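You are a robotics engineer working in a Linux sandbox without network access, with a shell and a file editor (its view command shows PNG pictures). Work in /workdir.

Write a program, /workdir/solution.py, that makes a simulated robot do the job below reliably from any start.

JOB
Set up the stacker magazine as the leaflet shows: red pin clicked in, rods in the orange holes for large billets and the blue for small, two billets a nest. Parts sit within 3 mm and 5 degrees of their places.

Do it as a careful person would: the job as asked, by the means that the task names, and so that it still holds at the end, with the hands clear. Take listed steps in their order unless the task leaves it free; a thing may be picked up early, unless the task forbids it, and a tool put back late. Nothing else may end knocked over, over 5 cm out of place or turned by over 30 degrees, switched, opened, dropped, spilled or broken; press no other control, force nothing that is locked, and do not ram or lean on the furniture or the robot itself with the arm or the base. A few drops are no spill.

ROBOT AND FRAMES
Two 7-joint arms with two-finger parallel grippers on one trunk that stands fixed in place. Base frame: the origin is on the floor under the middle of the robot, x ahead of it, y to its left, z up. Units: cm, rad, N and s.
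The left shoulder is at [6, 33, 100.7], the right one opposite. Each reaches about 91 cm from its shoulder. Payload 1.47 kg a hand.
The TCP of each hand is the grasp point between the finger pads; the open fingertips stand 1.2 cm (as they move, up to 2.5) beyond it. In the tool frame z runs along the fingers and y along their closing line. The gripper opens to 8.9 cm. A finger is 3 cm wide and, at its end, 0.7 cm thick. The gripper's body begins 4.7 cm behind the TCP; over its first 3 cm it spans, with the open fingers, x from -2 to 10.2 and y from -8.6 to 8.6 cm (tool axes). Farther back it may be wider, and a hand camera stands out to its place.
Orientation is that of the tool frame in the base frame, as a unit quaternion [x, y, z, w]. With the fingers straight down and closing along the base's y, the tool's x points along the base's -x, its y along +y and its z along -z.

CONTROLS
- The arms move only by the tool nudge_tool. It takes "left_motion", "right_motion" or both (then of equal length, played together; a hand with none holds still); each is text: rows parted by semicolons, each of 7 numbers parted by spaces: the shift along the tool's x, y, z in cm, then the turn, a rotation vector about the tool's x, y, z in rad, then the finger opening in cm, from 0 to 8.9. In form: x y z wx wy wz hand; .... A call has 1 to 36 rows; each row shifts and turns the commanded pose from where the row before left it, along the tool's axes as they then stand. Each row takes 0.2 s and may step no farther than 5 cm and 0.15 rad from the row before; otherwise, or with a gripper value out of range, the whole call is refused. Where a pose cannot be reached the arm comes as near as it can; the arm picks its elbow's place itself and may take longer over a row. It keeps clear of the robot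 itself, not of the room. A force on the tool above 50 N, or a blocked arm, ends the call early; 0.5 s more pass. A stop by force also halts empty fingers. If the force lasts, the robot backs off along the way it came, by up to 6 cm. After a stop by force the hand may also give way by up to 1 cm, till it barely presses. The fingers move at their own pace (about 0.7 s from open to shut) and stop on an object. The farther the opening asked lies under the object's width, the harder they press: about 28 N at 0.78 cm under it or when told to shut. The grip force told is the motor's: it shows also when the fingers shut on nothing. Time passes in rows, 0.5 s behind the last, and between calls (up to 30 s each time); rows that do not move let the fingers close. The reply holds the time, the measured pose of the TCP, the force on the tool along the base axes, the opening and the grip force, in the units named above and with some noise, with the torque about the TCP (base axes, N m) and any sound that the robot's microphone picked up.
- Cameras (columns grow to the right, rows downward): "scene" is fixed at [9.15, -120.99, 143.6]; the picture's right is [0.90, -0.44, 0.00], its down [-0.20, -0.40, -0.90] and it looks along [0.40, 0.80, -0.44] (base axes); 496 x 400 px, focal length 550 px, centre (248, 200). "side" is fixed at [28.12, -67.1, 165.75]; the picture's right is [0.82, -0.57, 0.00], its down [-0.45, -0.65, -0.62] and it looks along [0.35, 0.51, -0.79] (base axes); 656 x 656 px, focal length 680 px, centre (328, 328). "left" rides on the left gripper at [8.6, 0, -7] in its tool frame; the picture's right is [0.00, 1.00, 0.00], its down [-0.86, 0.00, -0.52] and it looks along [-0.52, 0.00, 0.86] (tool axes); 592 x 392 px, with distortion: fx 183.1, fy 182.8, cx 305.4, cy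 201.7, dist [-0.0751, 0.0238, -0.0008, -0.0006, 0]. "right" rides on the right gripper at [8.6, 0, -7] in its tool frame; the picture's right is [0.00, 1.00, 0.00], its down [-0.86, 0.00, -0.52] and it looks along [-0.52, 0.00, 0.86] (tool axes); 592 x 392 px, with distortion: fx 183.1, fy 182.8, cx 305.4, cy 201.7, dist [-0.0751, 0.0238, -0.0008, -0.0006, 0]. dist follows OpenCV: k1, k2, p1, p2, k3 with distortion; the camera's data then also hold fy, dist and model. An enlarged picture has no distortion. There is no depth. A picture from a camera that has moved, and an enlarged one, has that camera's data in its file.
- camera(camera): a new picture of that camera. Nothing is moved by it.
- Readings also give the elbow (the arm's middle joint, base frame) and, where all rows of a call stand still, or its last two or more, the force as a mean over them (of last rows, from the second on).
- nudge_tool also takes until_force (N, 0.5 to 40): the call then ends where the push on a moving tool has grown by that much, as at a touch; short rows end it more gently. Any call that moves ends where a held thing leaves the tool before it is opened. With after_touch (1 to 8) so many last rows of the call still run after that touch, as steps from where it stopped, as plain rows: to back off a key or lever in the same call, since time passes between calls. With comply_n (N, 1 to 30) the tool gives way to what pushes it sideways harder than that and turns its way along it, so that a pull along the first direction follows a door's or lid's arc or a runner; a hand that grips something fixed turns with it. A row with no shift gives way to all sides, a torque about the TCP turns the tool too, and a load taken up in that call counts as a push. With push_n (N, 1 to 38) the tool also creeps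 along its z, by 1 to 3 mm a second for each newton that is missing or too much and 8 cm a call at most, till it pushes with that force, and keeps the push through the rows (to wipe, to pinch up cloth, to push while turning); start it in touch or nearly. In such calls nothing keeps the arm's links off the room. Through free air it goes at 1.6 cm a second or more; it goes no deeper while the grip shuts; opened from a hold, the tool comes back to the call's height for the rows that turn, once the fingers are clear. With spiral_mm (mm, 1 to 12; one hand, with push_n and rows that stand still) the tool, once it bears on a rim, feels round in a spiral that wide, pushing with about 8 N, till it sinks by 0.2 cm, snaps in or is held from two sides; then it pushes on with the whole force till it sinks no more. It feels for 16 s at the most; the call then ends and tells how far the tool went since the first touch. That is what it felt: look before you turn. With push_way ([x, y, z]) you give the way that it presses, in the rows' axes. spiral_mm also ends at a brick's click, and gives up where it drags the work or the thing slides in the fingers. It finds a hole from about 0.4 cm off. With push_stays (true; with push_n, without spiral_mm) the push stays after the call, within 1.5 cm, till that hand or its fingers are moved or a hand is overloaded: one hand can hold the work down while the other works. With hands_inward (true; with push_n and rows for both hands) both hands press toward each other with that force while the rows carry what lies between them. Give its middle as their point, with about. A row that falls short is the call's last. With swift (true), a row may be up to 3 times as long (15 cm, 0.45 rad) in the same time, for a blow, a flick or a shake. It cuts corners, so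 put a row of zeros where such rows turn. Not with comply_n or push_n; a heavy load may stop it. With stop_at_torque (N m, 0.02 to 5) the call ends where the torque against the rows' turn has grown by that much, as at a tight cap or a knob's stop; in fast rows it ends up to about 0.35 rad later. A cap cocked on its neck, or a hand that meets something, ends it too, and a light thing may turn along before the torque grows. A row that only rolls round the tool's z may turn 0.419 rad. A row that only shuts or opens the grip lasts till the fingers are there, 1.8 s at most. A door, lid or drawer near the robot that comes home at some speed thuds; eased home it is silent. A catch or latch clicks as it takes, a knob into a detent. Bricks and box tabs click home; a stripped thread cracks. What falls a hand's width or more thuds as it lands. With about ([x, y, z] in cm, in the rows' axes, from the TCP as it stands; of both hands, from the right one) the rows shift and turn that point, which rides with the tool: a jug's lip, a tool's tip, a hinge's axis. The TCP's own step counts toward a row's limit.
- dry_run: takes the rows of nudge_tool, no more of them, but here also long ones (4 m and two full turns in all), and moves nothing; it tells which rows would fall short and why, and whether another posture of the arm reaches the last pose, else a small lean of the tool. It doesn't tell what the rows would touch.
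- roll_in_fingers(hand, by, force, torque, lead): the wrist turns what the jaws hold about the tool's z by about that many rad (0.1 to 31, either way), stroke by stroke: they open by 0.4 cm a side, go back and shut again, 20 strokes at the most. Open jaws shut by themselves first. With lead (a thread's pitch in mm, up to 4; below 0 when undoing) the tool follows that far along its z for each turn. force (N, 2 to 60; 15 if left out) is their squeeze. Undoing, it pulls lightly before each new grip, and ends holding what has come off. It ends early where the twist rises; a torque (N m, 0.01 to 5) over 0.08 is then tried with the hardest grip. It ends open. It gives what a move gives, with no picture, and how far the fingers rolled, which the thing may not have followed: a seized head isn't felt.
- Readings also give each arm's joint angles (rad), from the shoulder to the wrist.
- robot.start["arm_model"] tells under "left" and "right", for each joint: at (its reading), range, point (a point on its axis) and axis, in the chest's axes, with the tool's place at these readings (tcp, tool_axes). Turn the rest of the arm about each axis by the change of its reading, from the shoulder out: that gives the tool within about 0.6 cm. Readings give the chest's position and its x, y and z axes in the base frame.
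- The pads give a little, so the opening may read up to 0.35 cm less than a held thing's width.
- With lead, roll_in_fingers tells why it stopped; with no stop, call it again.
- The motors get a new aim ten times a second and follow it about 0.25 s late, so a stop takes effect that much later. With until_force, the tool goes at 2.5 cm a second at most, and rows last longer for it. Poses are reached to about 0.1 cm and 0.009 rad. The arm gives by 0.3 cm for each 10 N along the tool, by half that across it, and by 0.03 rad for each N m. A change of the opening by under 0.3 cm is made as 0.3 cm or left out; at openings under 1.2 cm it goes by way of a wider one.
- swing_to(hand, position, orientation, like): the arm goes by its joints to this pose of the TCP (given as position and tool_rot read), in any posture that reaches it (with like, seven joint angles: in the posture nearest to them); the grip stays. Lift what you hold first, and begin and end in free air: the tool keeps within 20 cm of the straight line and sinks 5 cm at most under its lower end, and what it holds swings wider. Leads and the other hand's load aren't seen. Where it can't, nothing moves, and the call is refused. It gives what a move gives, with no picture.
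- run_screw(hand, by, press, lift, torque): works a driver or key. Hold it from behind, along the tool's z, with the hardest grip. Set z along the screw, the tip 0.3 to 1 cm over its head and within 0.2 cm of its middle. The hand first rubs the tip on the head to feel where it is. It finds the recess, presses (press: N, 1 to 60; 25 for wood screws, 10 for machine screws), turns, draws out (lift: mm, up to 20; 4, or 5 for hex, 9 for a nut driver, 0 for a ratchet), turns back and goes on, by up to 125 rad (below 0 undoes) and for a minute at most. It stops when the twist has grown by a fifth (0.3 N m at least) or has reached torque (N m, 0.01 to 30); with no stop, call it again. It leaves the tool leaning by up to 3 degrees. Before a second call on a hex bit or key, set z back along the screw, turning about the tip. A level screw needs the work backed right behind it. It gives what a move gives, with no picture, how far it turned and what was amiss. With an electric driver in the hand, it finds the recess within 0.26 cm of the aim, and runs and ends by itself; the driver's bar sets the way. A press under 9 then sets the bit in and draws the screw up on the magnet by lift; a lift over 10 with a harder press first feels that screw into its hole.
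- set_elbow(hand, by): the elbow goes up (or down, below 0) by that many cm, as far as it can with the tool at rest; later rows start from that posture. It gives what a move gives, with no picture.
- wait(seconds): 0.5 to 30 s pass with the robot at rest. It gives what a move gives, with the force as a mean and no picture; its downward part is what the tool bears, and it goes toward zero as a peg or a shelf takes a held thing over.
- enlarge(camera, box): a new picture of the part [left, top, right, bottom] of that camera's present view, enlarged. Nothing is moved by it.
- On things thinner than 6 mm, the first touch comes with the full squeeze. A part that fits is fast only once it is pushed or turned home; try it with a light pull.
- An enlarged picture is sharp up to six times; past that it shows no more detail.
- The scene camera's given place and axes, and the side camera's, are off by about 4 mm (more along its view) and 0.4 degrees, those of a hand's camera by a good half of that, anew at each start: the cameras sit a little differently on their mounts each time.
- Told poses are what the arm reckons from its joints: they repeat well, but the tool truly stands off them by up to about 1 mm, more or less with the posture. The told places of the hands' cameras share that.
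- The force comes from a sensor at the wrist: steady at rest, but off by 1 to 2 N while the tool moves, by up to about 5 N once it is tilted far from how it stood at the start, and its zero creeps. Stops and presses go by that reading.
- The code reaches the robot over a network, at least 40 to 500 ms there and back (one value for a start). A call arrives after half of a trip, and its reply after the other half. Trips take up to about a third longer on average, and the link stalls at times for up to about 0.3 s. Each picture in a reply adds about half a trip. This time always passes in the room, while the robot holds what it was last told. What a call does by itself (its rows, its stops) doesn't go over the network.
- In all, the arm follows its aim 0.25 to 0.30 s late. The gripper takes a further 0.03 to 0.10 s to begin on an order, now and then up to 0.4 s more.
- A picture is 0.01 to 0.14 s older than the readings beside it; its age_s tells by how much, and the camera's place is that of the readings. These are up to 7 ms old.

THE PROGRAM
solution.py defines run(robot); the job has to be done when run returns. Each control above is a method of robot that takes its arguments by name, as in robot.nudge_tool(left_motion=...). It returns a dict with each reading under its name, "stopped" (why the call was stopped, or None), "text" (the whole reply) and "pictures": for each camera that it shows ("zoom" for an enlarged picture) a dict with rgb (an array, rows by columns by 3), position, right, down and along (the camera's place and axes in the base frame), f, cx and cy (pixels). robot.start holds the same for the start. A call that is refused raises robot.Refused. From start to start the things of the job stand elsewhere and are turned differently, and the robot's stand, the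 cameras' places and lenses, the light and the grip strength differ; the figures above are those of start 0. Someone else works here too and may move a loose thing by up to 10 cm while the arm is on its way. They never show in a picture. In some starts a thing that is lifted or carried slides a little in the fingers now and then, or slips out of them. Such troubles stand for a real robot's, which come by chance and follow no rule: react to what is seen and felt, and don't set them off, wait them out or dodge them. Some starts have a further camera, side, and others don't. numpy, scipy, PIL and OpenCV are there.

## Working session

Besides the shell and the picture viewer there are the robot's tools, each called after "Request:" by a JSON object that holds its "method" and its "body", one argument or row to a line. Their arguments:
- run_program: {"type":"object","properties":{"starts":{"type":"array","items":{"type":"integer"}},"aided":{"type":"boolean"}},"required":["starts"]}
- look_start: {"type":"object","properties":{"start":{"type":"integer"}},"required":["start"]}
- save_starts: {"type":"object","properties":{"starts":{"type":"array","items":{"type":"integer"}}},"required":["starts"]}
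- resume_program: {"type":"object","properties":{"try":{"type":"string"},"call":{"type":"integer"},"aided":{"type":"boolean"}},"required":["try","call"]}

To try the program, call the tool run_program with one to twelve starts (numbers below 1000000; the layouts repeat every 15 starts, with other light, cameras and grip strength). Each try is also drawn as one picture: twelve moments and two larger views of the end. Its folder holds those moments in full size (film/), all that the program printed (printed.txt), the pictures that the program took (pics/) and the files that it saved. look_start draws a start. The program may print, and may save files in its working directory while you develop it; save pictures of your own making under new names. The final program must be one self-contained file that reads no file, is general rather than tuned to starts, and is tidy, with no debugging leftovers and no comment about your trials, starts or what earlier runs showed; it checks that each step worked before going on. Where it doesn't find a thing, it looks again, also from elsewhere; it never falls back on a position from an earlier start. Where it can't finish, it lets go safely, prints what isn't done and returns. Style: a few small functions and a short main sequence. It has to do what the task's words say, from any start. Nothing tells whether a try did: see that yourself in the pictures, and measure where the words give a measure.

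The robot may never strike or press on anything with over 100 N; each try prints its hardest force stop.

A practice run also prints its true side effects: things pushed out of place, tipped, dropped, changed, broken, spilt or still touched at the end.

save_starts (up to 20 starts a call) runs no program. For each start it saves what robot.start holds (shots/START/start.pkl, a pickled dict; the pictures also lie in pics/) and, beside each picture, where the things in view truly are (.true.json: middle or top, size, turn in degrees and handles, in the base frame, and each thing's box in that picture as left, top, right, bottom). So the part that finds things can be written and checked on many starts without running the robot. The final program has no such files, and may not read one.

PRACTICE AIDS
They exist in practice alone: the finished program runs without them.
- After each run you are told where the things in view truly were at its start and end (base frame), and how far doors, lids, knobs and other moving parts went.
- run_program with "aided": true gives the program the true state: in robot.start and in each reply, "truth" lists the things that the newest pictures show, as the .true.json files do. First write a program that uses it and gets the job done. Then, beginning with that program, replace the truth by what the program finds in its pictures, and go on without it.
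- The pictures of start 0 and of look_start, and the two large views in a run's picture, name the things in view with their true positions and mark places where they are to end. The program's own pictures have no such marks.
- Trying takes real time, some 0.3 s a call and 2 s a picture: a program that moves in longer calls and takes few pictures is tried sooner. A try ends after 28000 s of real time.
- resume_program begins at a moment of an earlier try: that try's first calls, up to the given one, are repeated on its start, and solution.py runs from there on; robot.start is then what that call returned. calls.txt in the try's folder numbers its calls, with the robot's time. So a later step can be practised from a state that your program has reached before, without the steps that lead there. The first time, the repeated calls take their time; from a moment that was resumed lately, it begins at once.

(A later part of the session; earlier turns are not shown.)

```bash
cd /workdir && wc -l src/*.py && cat src/a_head.py src/b_vision.py
```

```text
  115 src/a_head.py
  204 src/b_vision.py
  149 src/c_world.py
  165 src/d_arm.py
  234 src/e_plan.py
  179 src/f_find.py
  314 src/g_act.py
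 1360 total
"""Sets up the stacker magazine: the red pin, four guide rods a nest, then two layers of billets."""
import math
from contextlib import suppress
from copy import copy
from dataclasses import dataclass, replace
from functools import cache
from itertools import product

import cv2
import numpy as np
from scipy.ndimage import median_filter
from scipy.optimize import least_squares
from scipy.spatial.transform import Rotation

DEG = math.pi / 180
UP = np.array([0.0, 0.0, 1.0])

# Sizes of the fixtures in cm; points on them are counted from their middles.
PLATE_SIZE, RACK_SIZE = (16.0, 35.9, 3.2), (28.0, 14.3, 2.5)
NESTS = np.array([(0, 11.5), (0, 0), (0, -11.5)])
ORANGE = 3.335 * np.array([(1, 0), (0, 1), (0, -1), (-1, 0)])
BLUE = 2.535 * math.sqrt(0.5) * np.array([(1, 1), (1, -1), (-1, 1), (-1, -1)])
RINGS = [(nest + hole, warmth) for nest in NESTS for holes, warmth in ((ORANGE, 1), (BLUE, -1)) for hole in holes]
RED_HOLE, LABEL = (-5.8, 5.75), (-6.1, 0.0)
TABS = [(x, y) for x in (-5.0, 5.0) for y in (-19.2, 19.2)]
RACK_HOLES = [(4.6 * i, 4.6 * j) for i in (-1.5, -0.5, 0.5, 1.5) for j in (-1, 0, 1)]
SPARE_HOLE = (-11.6, 0.0)
HOLE_DEPTH, RACK_DEPTH, PIN_SHAFT, WALL = 2.0, 2.1, 1.8, 67.0
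# The pin's head, collar and shaft: paint (1 red, 2 grey) and outline as (distance from the head's end, radius).
PIN_OUTLINE = [(1, [(0, 0.95), (0.3, 1.2), (1.75, 1.2), (2.0, 1.0)]), (1, [(2.0, 0.85), (2.8, 0.85)]),
               (2, [(2.8, 0.5), (4.6, 0.5)])]


@dataclass(frozen=True)
class Kind:
    """A sort of round part. Its grips, best first, are (distance of the pads from its top, its width there)."""
    name: str
    count: int
    radius: float
    length: float
    grips: tuple


PIN = Kind("pin", 1, 1.2, 4.6, ((0.3, 2.4), (-0.25, 2.4), (1.2, 2.4), (5.0, 1.0)))
ROD = Kind("rod", 12, 0.6, 9.0, ((1.1, 1.2), (2.8, 1.2), (4.5, 1.2)))
LARGE = Kind("large billet", 4, 2.6, 4.0, ((0.5, 5.2), (2.0, 5.2)))
SMALL = Kind("small billet", 2, 1.8, 4.0, ((0.3, 3.6), (2.0, 3.6)))
KINDS = (PIN, ROD, LARGE, SMALL)


@dataclass(eq=False)
class Part:
    """A part, or a place for one: the middle of its top (the pin's head) and the way from foot to top."""
    kind: Kind
    top: np.ndarray
    axis: np.ndarray

    @property
    def lying(self):
        return abs(self.axis[2]) < 0.98

    @property
    def true(self):
        """Whether it stands upright or lies level, so that its slope is known exactly."""
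        return abs(self.axis[2]) in (0, 1)

    @property
    def middle(self):
        return self.top - self.axis * self.kind.length / 2

    @property
    def bearing(self):
        return math.atan2(self.axis[1], self.axis[0])

    @property
    def half_height(self):
        return abs(self.axis[2]) * self.kind.length / 2 + math.hypot(*self.axis[:2]) * self.kind.radius

    @property
    def block(self):
        shape = (self.kind.length / 2, self.kind.radius, 0) if self.lying else (0, 0, self.kind.radius)
        return *(self.middle + self.half_height * UP), self.bearing, *shape

    def flipped(self):
        return Part(self.kind, self.top - self.axis * self.kind.length, -self.axis)


class Trouble(Exception):
    """A step that did not work."""


def heading(yaw):
    return np.stack([np.cos(yaw), np.sin(yaw), np.zeros_like(yaw)], -1)


def unit(vectors):
    return vectors / np.linalg.norm(vectors, axis=-1, keepdims=True)


def turned(points, yaw):
    return np.asarray(points) @ [[math.cos(yaw), math.sin(yaw)], [-math.sin(yaw), math.cos(yaw)]]


def on(pose, point, height=0.0):
    """The place in the base frame of a point on a fixture whose top has the pose (x, y, z, yaw)."""
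    return np.append(pose[:2] + turned(point, pose[3]), pose[2] + height)


def at_height(place, height):
    return np.append(place[:2], height)


def apart(a, b):
    return math.dist(a[:2], b[:2])


# ---------------------------------------------------------------- seeing

class View:
    """A hand camera's picture, with the camera's place corrected by its mounting error."""

    def __init__(self, shot, mount):
        axes = np.column_stack([shot["right"], shot["down"], shot["along"]])
        self.shot, self.image = shot, np.log(shot["rgb"].astype(np.float32) + 15)
        self.origin = shot["position"] + axes @ mount[:3]
        self.axes = axes @ Rotation.from_rotvec(mount[3:]).as_matrix()

    def pixels(self, points):
        local = (points - self.origin) @ self.axes
        return self.shot["f"] * local[..., :2] / np.maximum(local[..., 2:], 0.1) + (self.shot["cx"], self.shot["cy"])

    def towards(self, points, height):
        """Where the lines of sight to some places pass that height."""
        rays = points - self.origin
        return self.origin + rays * (height - self.origin[2]) / rays[..., 2:]

    def colours(self, points):
        """Logarithms of red, green and blue at a 2-D array of places; NaN outside the picture."""
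        pixels = self.pixels(points).astype(np.float32)
        return cv2.remap(self.image, pixels, None, cv2.INTER_LINEAR, borderValue=(math.nan,) * 3)


def grid(centre, half, step):
    """Places on a level rectangle round the centre, x along the rows and y along the columns."""
    xs, ys = (np.arange(-round(h / step), round(h / step) + 1) * step for h in np.broadcast_to(half, 2))
    return centre + np.stack(np.meshgrid(xs, ys, [0.0], indexing="ij"), -1)[:, :, 0]


def shifted(image, cells):
    """The image moved so that each cell holds what lay so many cells from it."""
    move = np.float32([[1, 0, -cells[1]], [0, 1, -cells[0]]])
    return cv2.warpAffine(image, move, image.shape[1::-1])


def widened(score, cells):
    """A map whose peaks are wider by so many cells, yet still highest in their middles."""
    return cv2.GaussianBlur(cv2.dilate(score, None, iterations=cells), (0, 0), 1)


def peak(score):
    return np.unravel_index(np.argmax(score), score.shape)


def peaks(score, places, least, spacing):
    """The peaks of a map that are so high and so far apart at least, best first, as (score, cell)."""
    found = []
    while score.max() > least:
        found.append((score.max(), peak(score)))
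        score = score * (np.linalg.norm(places - places[peak(score)], axis=-1) > spacing)
    return found


def tones(colours):
    """Brightness and two hues, weighted so that edges of hue count as much as edges of shade."""
    return colours @ np.float32([[0.33, 1.5, 1], [0.33, 0, -1], [0.33, -1.5, 0]])


def ring_map(view, places, step):
    """How well a painted ring fits at each place: up to 1 for an orange one, down to -1 for a blue one."""
    warmth = np.nan_to_num(np.exp(view.colours(places)) @ np.float32([1, 0, -1]))
    radius = np.linalg.norm(grid(0, 1.25, step), axis=-1)
    ring, disc = np.exp(-((radius - 0.89) / 0.17) ** 2), (radius < 1.26) / np.sum(radius < 1.26)
    kernel = disc * (ring - np.sum(ring * disc))
    spread = cv2.filter2D(warmth ** 2, -1, disc) - cv2.filter2D(warmth, -1, disc) ** 2
    return cv2.filter2D(warmth, -1, kernel) / np.sqrt((np.abs(spread) + 50) * np.sum(kernel * ring))


def edge_maps(view, places, step, count=12):
    """For each of some directions, how surely an edge faces that way at each place (0 to 1)."""
    image = cv2.GaussianBlur(tones(view.colours(places)), (0, 0), 0.8)
    gx, gy = np.nan_to_num(np.gradient(image, step, axis=(0, 1)))
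    xx, xy, yy = (np.sum(a * b, -1) for a, b in ((gx, gx), (gx, gy), (gy, gy)))
    floor = (0.035 / step) ** 2
    for angle in np.arange(count) * math.pi / count:
        facing = (xx - yy) * math.cos(2 * angle) + 2 * xy * math.sin(2 * angle)
        yield angle, np.maximum(facing / (xx + yy + floor), 0) ** 2


def circle_map(view, places, step, radius):
    """The share of a level circle round each place that runs along an edge."""
    return np.mean([shifted(edges, side * radius / step * heading(angle))
                    for angle, edges in edge_maps(view, places, step) for side in (1, -1)], 0)


def best_pose_of(pattern, places, step):
    """Where a pattern of (point, map) collects the most from its maps: that score and the pose."""
    pattern = [(point, widened(score, 1)) for point, score in pattern]
    found = []
    for yaw in np.arange(-20, 21, 2) * DEG:
        score = np.mean([shifted(score, turned(point, yaw) / step) for point, score in pattern], 0)
        found.append((score.max(), np.append(places[peak(score)], yaw)))
    return max(found, key=lambda item: item[0])


def fit_circle(view, centre, radius):
    """Fits a level circle to the edge near the given one: centre, radius and the share that lies on the edge."""
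    ways = heading(np.arange(60) * 6 * DEG)
    terms = np.column_stack([ways[:, :2], np.ones(len(ways))])
    for reach in (0.3, 0.2):
        offsets = np.arange(-reach, reach, 0.01)
        profile = tones(view.colours(centre + (radius + offsets)[:, None] * ways[:, None]))
        slope = np.gradient(cv2.GaussianBlur(profile, (0, 0), 2.5, sigmaY=0.7), 0.01, axis=1)
        strength = np.nan_to_num(np.linalg.norm(slope, axis=-1))
        edge, clear = offsets[strength.argmax(1)], strength.max(1) > 0.3
        fit = least_squares(lambda p: (terms @ p - edge) * clear, np.zeros(3), loss="cauchy", f_scale=0.03)
        centre, radius = centre + (*fit.x[:2], 0), radius + fit.x[2]
    return centre, radius, np.mean(clear & (np.abs(fit.fun) < 0.07))


def find_circle(view, guess, radius, reach):
    """The middle of a level disc of that radius within reach of the guess, or None."""
    step = 0.03 + radius / 40
    places = grid(guess, reach + radius + 0.2, step)
    score = circle_map(view, places, step, radius) * (np.linalg.norm(places - guess, axis=-1) <= reach)
    centre, seen_radius, share = fit_circle(view, places[peak(score)], radius)
    good = score.max() > 0.3 and share > 0.55 and -0.04 - radius / 25 < seen_radius - radius < 0.13
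    note('   circle', guess, 'off', (centre - guess)[:2], 'r %.3f of %.2f score %.2f share %.2f' % (seen_radius, radius, score.max(), share), good)  #DEV
    return centre if good else None


def outline_scores(view, kind, ends):
    """How clearly cylinders, each given by two ends, stand out in grey from what is round them; NaN if out of view."""
    middle, axis = ends.mean(1, keepdims=True), unit(np.diff(ends, axis=1))
    sight = unit(middle - view.origin)
    side = unit(np.cross(axis, sight))
    lengthways = np.cross(sight, side)
    bulge = np.cross(axis, side) * np.sign(np.sum(axis * sight, -1, keepdims=True))
    spine = middle + axis * kind.length * np.linspace(-0.43, 0.43, 8)[:, None]
    rim = axis * kind.length / 2 + kind.radius * heading(np.radians([55, 90, 125]))[:, :2] @ np.hstack([side, bulge])
    border = np.hstack([spine + kind.radius * side, spine - kind.radius * side, middle + rim, middle - rim])
    outward = np.repeat(np.hstack([side, -side, lengthways, -lengthways]), [8, 8, 3, 3], 1)
    outer, inner, core = (tones(view.colours(border + depth * outward)) for depth in (0.17, -0.17, -0.5))
    contrast, tint = np.sum((outer - inner) ** 2, -1), np.sum(core[..., 1:] ** 2, -1)
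    shares = np.add.reduceat(contrast / (contrast + 0.02) / (1 + 16 * tint ** 2), [0, 8, 16, 19], 1) / [8, 8, 3, 3]
    return np.prod(shares ** [0.35, 0.35, 0.15, 0.15], 1)


def best_ends(views, kind, trials):
    """Of some pairs of ends, the one whose four clearest views bear it out best: that score and the pair."""
    scores = np.sort(np.nan_to_num([outline_scores(view, kind, trials) for view in views]), 0)[-4:].mean(0)
    return scores.max(), trials[scores.argmax()]


def fit_ends(views, kind, ends, freedom):
    """Shifts the ends of a cylinder, by less and less and as freely as given for each axis, for the best fit."""
    shifts = np.random.default_rng(0).normal(size=(6, 500, 2, 3)) * np.linspace(0, 1, 500)[:, None, None] * freedom
    for size, shift in zip(np.geomspace(0.4, 0.06, len(shifts)), shifts):
        score, ends = best_ends(views, kind, ends + size * shift)
    return score, ends


def bars_in(view, kind, height):
    """The ends of what looks like lying cylinders in a view: pairs of parallel edges of the right length."""
    step, half = 0.12 + kind.radius / 20, kind.length / 2
    places, near, scores = grid(at_height(view.origin, height), (26, 40), step), grid(0, half + 2, step), []
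    for angle, edges in edge_maps(view, places, step, 36):
        along, across = np.abs(near @ heading(angle + 90 * DEG)), near @ heading(angle)
        line = np.exp(-(across / step) ** 2) * np.sign(half - along) * (along < half + 2)
        side = cv2.filter2D(edges, -1, line / line[line > 0].sum())
        scores.append(np.minimum(*(shifted(side, way * kind.radius / step * heading(angle)) for way in (1, -1))))
    for _, cell in peaks(np.max(scores, 0), places, 0.25, 1.5)[:15]:
        axis = heading((np.argmax([score[cell] for score in scores]) * 5 + 90) * DEG)
        yield places[cell] + np.outer((-half, half), axis)


def ring_sightings(view, plate):
    """The plate's rings that this view shows clearly, as (point on the plate, where it is seen)."""
    found = []
    for point, warmth in RINGS:
        places = grid(on(plate, point), 2.7, 0.03)
        score = warmth * ring_map(view, places, 0.03)[40:-40, 40:-40]
        if score.max() > 0.75:
            found.append((point, places[40:-40, 40:-40][peak(score)]))
    return found


def plate_drift(view, plate, place):
    """How far from their reckoned places the view shows the rings round a place."""
    drifts = [at - on(plate, point) for point, at in ring_sightings(view, plate) if apart(at, place) < 16]
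    return np.median(drifts, 0) if len(drifts) > 2 else np.zeros(3)


def calibrate(shots, mount, plate):
    """Fits a camera's mounting error and the plate's pose to the rings in some of its pictures."""
    sightings = [(shot, ring_sightings(View(shot, mount), plate)) for shot in shots]
    sightings = [(shot, [point for point, _ in found], View(shot, mount).pixels(np.array([at for _, at in found])))
                 for shot, found in sightings if len(found) > 5]
    if len(sightings) < 3:
        raise Trouble("too few of the plate's rings were seen")

    def misfit(p):
        errors = [View(shot, p[:6]).pixels(np.array([on(p[6:], point) for point in points])) - pixels
                  for shot, points, pixels in sightings]
        return np.concatenate([*map(np.ravel, errors), p[:3] / 0.3, p[3:6] / 0.005])

    fit = least_squares(misfit, np.concatenate([mount, plate]), loss="soft_l1", f_scale=0.7)
    note('calibrate', fit.x, [len(s[1]) for s in sightings], np.sqrt(np.mean(fit.fun[:-6]**2)))  #DEV
    return fit.x[:6], fit.x[6:]
```

```bash
cd /workdir && cat src/c_world.py src/d_arm.py
```

```text
# ---------------------------------------------------------------- the bench

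def distance_to(block, points):
    """How far each point is from an upright block: (x, y, top, yaw, half length, half width, radius of corners)."""
    x, y, top, yaw, length, width, radius = block
    along, across = np.moveaxis(np.abs(turned(points[..., :2] - (x, y), -yaw)) - (length, width), -1, 0)
    aside = np.hypot(np.maximum(along, 0), np.maximum(across, 0)) + np.minimum(np.maximum(along, across), 0)
    return np.maximum(aside - radius, points[..., 2] - top)


class Bench:
    """What is known to be on the bench."""

    def __init__(self, plate):
        self.plate, self.rack = plate, None
        self.height = plate[2] - PLATE_SIZE[2]
        self.leaflet = (np.zeros(1), np.full(1, 1e3))
        self.loose, self.placed, self.failed = [], [], []

    def missing(self, kind):
        return kind.count - sum(part.kind is kind for part in self.loose + self.placed)

    def failures(self, place, reach):
        """How often a grip has failed near a place."""
        return sum(math.dist(place, tcp) < reach for tcp in self.failed)

    def forget(self, part):
        self.loose, self.placed = ([other for other in parts if math.dist(other.middle, part.middle) > 0.7]
                                   for parts in (self.loose, self.placed))

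    def without(self, *parts):
        bench = copy(self)
        for part in parts:
            bench.forget(part)
        return bench

    def note_placed(self, goals):
        """Counts the loose parts that sit in one of the goals as placed."""
        for goal, part in product(goals, self.loose):
            if part.kind is goal.kind and math.dist(part.top, goal.top) < 0.7:
                self.forget(part)
                self.placed.append(goal)

    def on_plate(self, part):
        return self.floor(part.middle) == self.plate[2]

    def fixtures(self):
        """The plate, the rack and the plate's tabs as blocks."""
        blocks = [(*pose, size[0] / 2, size[1] / 2, 0) for pose, size in
                  ((self.plate, PLATE_SIZE), (self.rack, RACK_SIZE)) if pose is not None]
        return blocks + [(*on(self.plate, tab, 0.7 - PLATE_SIZE[2]), self.plate[3], 1.2, 1.4, 0) for tab in TABS]

    def blocks(self):
        return self.fixtures() + [part.block for part in self.loose + self.placed]

    def clearance(self, points, blocks):
        """How far each point is from the blocks, the wall and the leaflet, which leans back from its foot."""
        x, y, z = np.moveaxis(points, -1, 0)
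        room = np.interp(y, *self.leaflet) + (z - self.height) * math.tan(20 * DEG) - x - 0.5
        room = np.minimum(room, self.plate[1] + WALL - 1 - y)
        return np.min([room, *(distance_to(block, points) for block in blocks)], 0)

    def has_room_for(self, part):
        """Whether a part that was seen can be a further one, and not a known one seen at another depth."""
        known = self.loose + self.placed
        return (self.clearance(part.middle, [other.block for other in known]) > min(part.kind.radius - 0.4, 1.2)
                and all(math.dist(part.top, other.top) > 3.1 for other in known))

    def floor(self, places):
        """The height of the bench, plate or rack under a place or an array of them."""
        feet = places * (1, 1, 0) + self.height * UP
        return np.max([np.where(distance_to(block, feet) < 0, block[2], self.height) for block in self.fixtures()[:2]], 0)

    def hidden(self, view, places):
        """Which of some places lie behind the plate or the rack."""
        behind = np.zeros(places.shape[:-1], bool)
        for block in self.fixtures()[:2]:
            if block[2] > places[..., 2].max():
                behind |= distance_to(block, view.towards(places, block[2] - 0.01)) < 0
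        return behind


def leaflet_foot(views, bench):
    """For each y, the x at which the white leaflet behind the plate begins."""
    places = grid(on(bench.plate, (22, 0), -PLATE_SIZE[2]), (14, 45), 0.5)
    white = np.zeros(places.shape[:2], np.uint8)
    for view in views:
        plain = np.nanmedian(view.colours(grid(view.origin * (1, 1, 0) + bench.height * UP, 18, 1)).min(-1))
        white |= view.colours(places).min(-1) > plain + 0.45
    _, labels, stats, _ = cv2.connectedComponentsWithStats(white)
    behind_plate = np.bincount(labels[:, 60:-60].ravel(), minlength=len(stats))
    behind_plate[0] = 0
    white = (labels == behind_plate.argmax()) & (behind_plate.max() > 50)
    foot = np.where(white.any(0), places[white.argmax(0), 0, 0], 1e3)
    return places[0, :, 1], median_filter(foot, 25)


def redness(colours):
    """Red less green, for its brightness: about 0.1 on the bench and 0.6 on the pin."""
    return np.nan_to_num(np.tanh((colours[..., 0] - colours[..., 1]) / 2))


def pin_shadow(view, pin, centre, step, size):
    """The pin as the view would show it on a level grid round the centre: masks of its red and its grey."""
    side = np.cross(pin.axis, UP) if pin.lying else np.array([1.0, 0, 0])
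    circle = heading(np.arange(24) * 15 * DEG)[:, :2] @ [side, np.cross(pin.axis, side)]
    image = np.zeros((2 * size + 1,) * 2, np.uint8)
    for paint, outline in PIN_OUTLINE[::1 if (view.origin - pin.middle) @ pin.axis < 0 else -1]:
        points = np.concatenate([pin.top - depth * pin.axis + radius * circle for depth, radius in outline])
        cells = (view.towards(points, centre[2]) - centre)[:, 1::-1] / step + size
        cv2.fillConvexPoly(image, cv2.convexHull(np.int32(cells * 16)), paint, shift=4)
    return np.float32(np.dstack([image == 1, image == 2]))


def fit_pin(view, bench, poses):
    """Shifts each of some poses of the pin to fit the colours; gives the best overlap (0 to 1) and that pin."""
    step, size, centre = 0.05, 75, poses[0].top - 1.3 * poses[0].axis
    places = grid(centre, 5.5, step)
    colours = view.colours(places)
    ring = np.linalg.norm(view.towards(places, bench.plate[2]) - on(bench.plate, RED_HOLE), axis=-1) < 1.3
    shown = ~(ring | bench.hidden(view, places) | np.isnan(colours[..., 0]))
    red = np.clip((redness(colours) - 0.27) / 0.08, -1, 1) * shown
    coolness = np.nan_to_num(colours[..., 2] - colours[..., 0])
    blue = np.nan_to_num(colours[..., 2])
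    grey = np.clip(np.maximum(coolness - np.median(coolness) - 0.12, blue - np.median(blue) - 0.35) / 0.1, -1, 1) * shown
    evidence, found = np.float32(np.dstack([red, 0.6 * grey])), []
    for pin in poses:
        score = cv2.matchTemplate(evidence, pin_shadow(view, pin, centre, step, size), cv2.TM_CCORR)
        found.append((score.max(), replace(pin, top=pin.top + places[size:-size, size:-size][peak(score)] - centre)))
    score, pin = max(found, key=lambda item: item[0])
    return score / (max(np.sum(red > 0), 4.5 / step ** 2) + 1 / step ** 2), pin


def loose_pin(view, bench, guess):
    """The pin, lying or standing on its head, whose red is near the guess: overlap and pin."""
    floor = np.append(guess[:2], bench.floor(guess))
    poses = [Part(PIN, floor + PIN.radius * UP + 1.3 * axis, axis) for axis in heading(np.arange(120) * 3 * DEG)]
    return fit_pin(view, bench, poses + [Part(PIN, floor, -UP)])


def pins_in(view, bench):
    """The red patches of a view that could be the pin, as (overlap, pin)."""
    places = grid(on(bench.plate, (0, 0), PIN.radius - PLATE_SIZE[2]), (35, 75), 0.2)
    red = (redness(view.colours(places)) > 0.3) & (bench.clearance(places, []) > 0)
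    _, labels, stats, _ = cv2.connectedComponentsWithStats(np.uint8(red))
    patches = [places[labels == n].mean(0) for n, area in enumerate(stats[:, 4] * 0.2 ** 2) if 2.5 < area < 20]
    return [loose_pin(view, bench, view.towards(patch, bench.floor(patch) + PIN.radius)) for patch in patches]


# ---------------------------------------------------------------- the arms

WIDE, NARROW = [130, 85, 480, 317], [155, 100, 455, 300]
WIDEST, WRIST = 8.9, 24.66
USUAL, LEVEL = 30 * DEG, 55 * DEG


def frame(yaw, tilt):
    """Tool axes of a hand that points down, leant by tilt towards yaw, the side that its camera is on."""
    ahead, c, s = heading(yaw), np.cos(tilt)[..., None], np.sin(tilt)[..., None]
    return np.stack([c * ahead + s * UP, np.cross(ahead, UP), s * ahead - c * UP], -1)


def wrapped(angle):
    return (angle + math.pi) % (2 * math.pi) - math.pi


def fingertip(opening):
    return np.interp(opening, [0, 2.4, 3.6, 5.2, 7, 8.9], [2.5, 2.53, 2.48, 2.26, 1.85, 1.22])


def patch(corner, along, across):
    counts = [math.ceil(np.linalg.norm(side) / 0.9) + 1 for side in (along, across)]
    return np.array([np.add(corner, np.multiply(along, a) + np.multiply(across, b))
                     for a in np.linspace(0, 1, counts[0]) for b in np.linspace(0, 1, counts[1])])


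@cache
def hand_points(opening):
    """Points on the hand in the tool frame: those of the fingers, and those of the rest."""
    y, z, elbow = opening / 2, fingertip(opening), 5.3 + 0.37 * opening
    finger = np.concatenate([patch((-1.5, y, z), (3, 0, 0), (0, 0, -5)),
                             patch((-1.5, y + 0.7, z), (3, 0, 0), (0, 0.5, -3.2)),
                             patch((-1.5, y + 1.7, z - 3.3), (3, 0, 0), (0, 0, -1.7))])
    link = patch((-0.6, y + 1.7, z - 4.5), (1.2, 0, 0), (0, elbow - y - 1.7, 0.8 - z))
    rest = [patch((x0, -half, z0), (x1 - x0, 0, z1 - z0), (0, 2 * half, 0)) for x0, z0, x1, z1, half in (
        (2.4, -4.4, -2.4, -4.4, 5), (-2.4, -4.4, -3.7, -14.5, 5), (-5.6, -8.2, -5.6, -12.3, 1.7),
        (-4.7, -14.5, -4.7, -29, 3.5), (2.4, -4.7, 10.2, -4.7, 1.7), (10.2, -4.7, 10.8, -9, 1.7))]
    return np.concatenate([finger, finger * (1, -1, 1)]), np.concatenate([link, link * (1, -1, 1), *rest])


class Arm:
    def __init__(self, robot, side):
        self.robot, self.side, self.sign = robot, side, 1 if side == "left" else -1
        self.model = {name: np.array(values) for name, values in robot.start["arm_model"][side].items()}
        self.chest = np.array(robot.start["chest position"]), np.transpose(robot.start["chest axes"])
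        self.shoulder = self.links(self.model["at"])[0][1]
        self.mount, self.opening, self.heard = np.zeros(6), WIDEST, ""
        self.keep_from(self.shoulder[1] + 15)
        self.read(robot.start)

    def keep_from(self, wall):
        """Sets the y of the wall on the left, and a resting place that is clear of it and of the other arm."""
        self.wall = wall if self.side == "left" else math.inf
        self.home = np.array([34, min(self.shoulder[1], self.wall - 23), self.shoulder[2] + 7])

    def read(self, reply):
        self.stopped, self.heard = reply.get("stopped"), self.heard + (reply.get("heard") or "")
        self.tcp, self.force, self.joints = (np.array(reply[f"{self.side}_{name}"], float)
                                             for name in ("position", "contact_force", "joint angles"))
        self.width, self.axes = reply[self.side + "_width"], Rotation.from_quat(reply[self.side + "_tool_rot"]).as_matrix()
        self.reply = reply  #DEV

    @property
    def gripping(self):
        return self.width > self.opening + 0.3

    def azimuth(self, place):
        return math.atan2(place[1] - self.shoulder[1], place[0] - self.shoulder[0])

    def spare_reach(self, tcp, axes):
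        """How much farther the arm could stretch in that pose; 0 where the wrist is too near the wall's door handle."""
        wrist = tcp - WRIST * axes[:, 2]
        along, across, aside = (wrist - self.shoulder) @ axes[:, ::-1]
        clear = wrist[1] < self.wall - np.interp(wrist[0], (64, 68), (20, 14))
        return (64.9 - math.hypot(along, math.hypot(across, aside) - 7.63)) * clear

    def links(self, joints):
        """At some joint angles: a point on each joint followed by the TCP, and the tool's axes."""
        (shift, turn), points = self.chest, []
        rotations = Rotation.from_rotvec(self.model["axis"] * (joints - self.model["at"])[:, None]).as_matrix()
        for point, rotation in zip(self.model["point"], rotations):
            points.append(turn @ point + shift)
            turn = turn @ rotation
            shift = points[-1] - turn @ point
        return points + [turn @ self.model["tcp"] + shift], turn @ self.model["tool_axes"].T

    def posture(self, tcp, axes, guess):
        """Joint angles for a pose: the arm twisted about as guessed, and its bulging forearm clear of the wall."""
        def misfit(joints):
            points, seen = self.links(joints)
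            elbow = points[3][1] - self.wall + np.interp(points[3][0], (8, 20), (16, 21))
            twist = (joints - guess)[[2, 4]] * (0.15, 0.1)
            return [*(points[7] - tcp), *(30 * (seen - axes).ravel()), *twist, 0.08 * max(elbow, 0)]

        limits = self.model["range"].T * 0.97
        return least_squares(misfit, np.clip(guess, *limits), bounds=limits).x

    def play(self, steps, **options):
        """Plays steps of the tool; tells whether they ran to their end."""
        rows = "; ".join(" ".join(f"{v:.5f}" for v in (*step, self.opening)) for step in steps)
        self.read(self.robot.nudge_tool(**{self.side + "_motion": rows}, **options))
        note_move(self, options)  #DEV
        return not self.stopped

    def stay(self, rows=1, **options):
        return self.play([np.zeros(6)] * rows, **options)

    def grip(self, opening):
        self.opening = float(np.clip(opening, 0, WIDEST))
        self.stay()

    def spread(self, opening=WIDEST):
        if abs(self.opening - opening) > 0.2:
            self.grip(opening)

    def move(self, tcp, axes=None, stride=3.5, **options):
        """Goes a short way straight to a pose; tells whether it got there."""
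        turn = np.zeros(3) if axes is None else Rotation.from_matrix(self.axes.T @ axes).as_rotvec()
        count = math.ceil(max(np.linalg.norm(tcp - self.tcp) / stride, np.linalg.norm(turn) / 0.12, 1))
        step = self.axes.T @ (tcp - self.tcp) / count
        steps = [(*Rotation.from_rotvec(-turn * n / count).apply(step), *turn / count) for n in range(count)]
        return self.play(steps + [np.zeros(6)], **options) and np.linalg.norm(tcp - self.tcp) < 0.8

    def rise(self, height):
        return self.tcp[2] > height - 0.5 or self.move(at_height(self.tcp, height))

    def swing(self, tcp, axes, joints, halvings=3):
        """Goes by the joints to a posture, in stages where the hand would sag or stray from the straight line."""
        middle, chord = (self.joints + joints) / 2, (self.tcp + tcp) / 2
        points, between = self.links(middle)
        if halvings and (apart(points[7], chord) > 3 or points[7][2] < min(self.tcp[2], tcp[2]) - 0.8):
            self.swing(chord, between, self.posture(chord, between, middle), halvings - 1)
            return self.swing(tcp, axes, joints, halvings - 1)
        try:
            self.read(self.robot.swing_to(hand=self.side, position=tcp.tolist(), like=joints.tolist(),
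                                          orientation=Rotation.from_matrix(axes).as_quat().tolist()))
            note_move(self, dict(swing=round(float(np.abs(joints - self.joints).max()), 2)))  #DEV
        except self.robot.Refused:
            note('REFUSED', tcp, joints, self.joints)  #DEV
            self.move(tcp, axes)
        if self.stopped or math.dist(tcp, self.tcp) > 3:
            raise Trouble(f"the {self.side} hand was stopped on its way")

    def travel(self, tcp, yaw, tilt):
        """Goes to a pose that is high enough for nothing to be in the way; it rises first."""
        axes = frame(yaw, tilt)
        if np.linalg.norm(tcp - self.tcp) + 20 * np.linalg.norm(axes - self.axes) > 3:
            self.rise(min(tcp[2], self.home[2] - 13))
            azimuth = self.azimuth(tcp - WRIST * axes[:, 2])
            guess = [-self.sign * azimuth, 0.3, 0, 1.8, 0, 1.3 - 1.6 * tilt, self.sign * wrapped(yaw - azimuth)]
            self.swing(tcp, axes, self.posture(tcp, axes, guess))

    def park(self):
        self.travel(self.home, 0.0, 0.0)

    def shot(self, box=NARROW):
        shot = self.robot.enlarge(camera=self.side, box=box)["pictures"]["zoom"]
        note_shot(self, shot)  #DEV
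        return shot

    def look(self, box=NARROW):
        return View(self.shot(box), self.mount)
```

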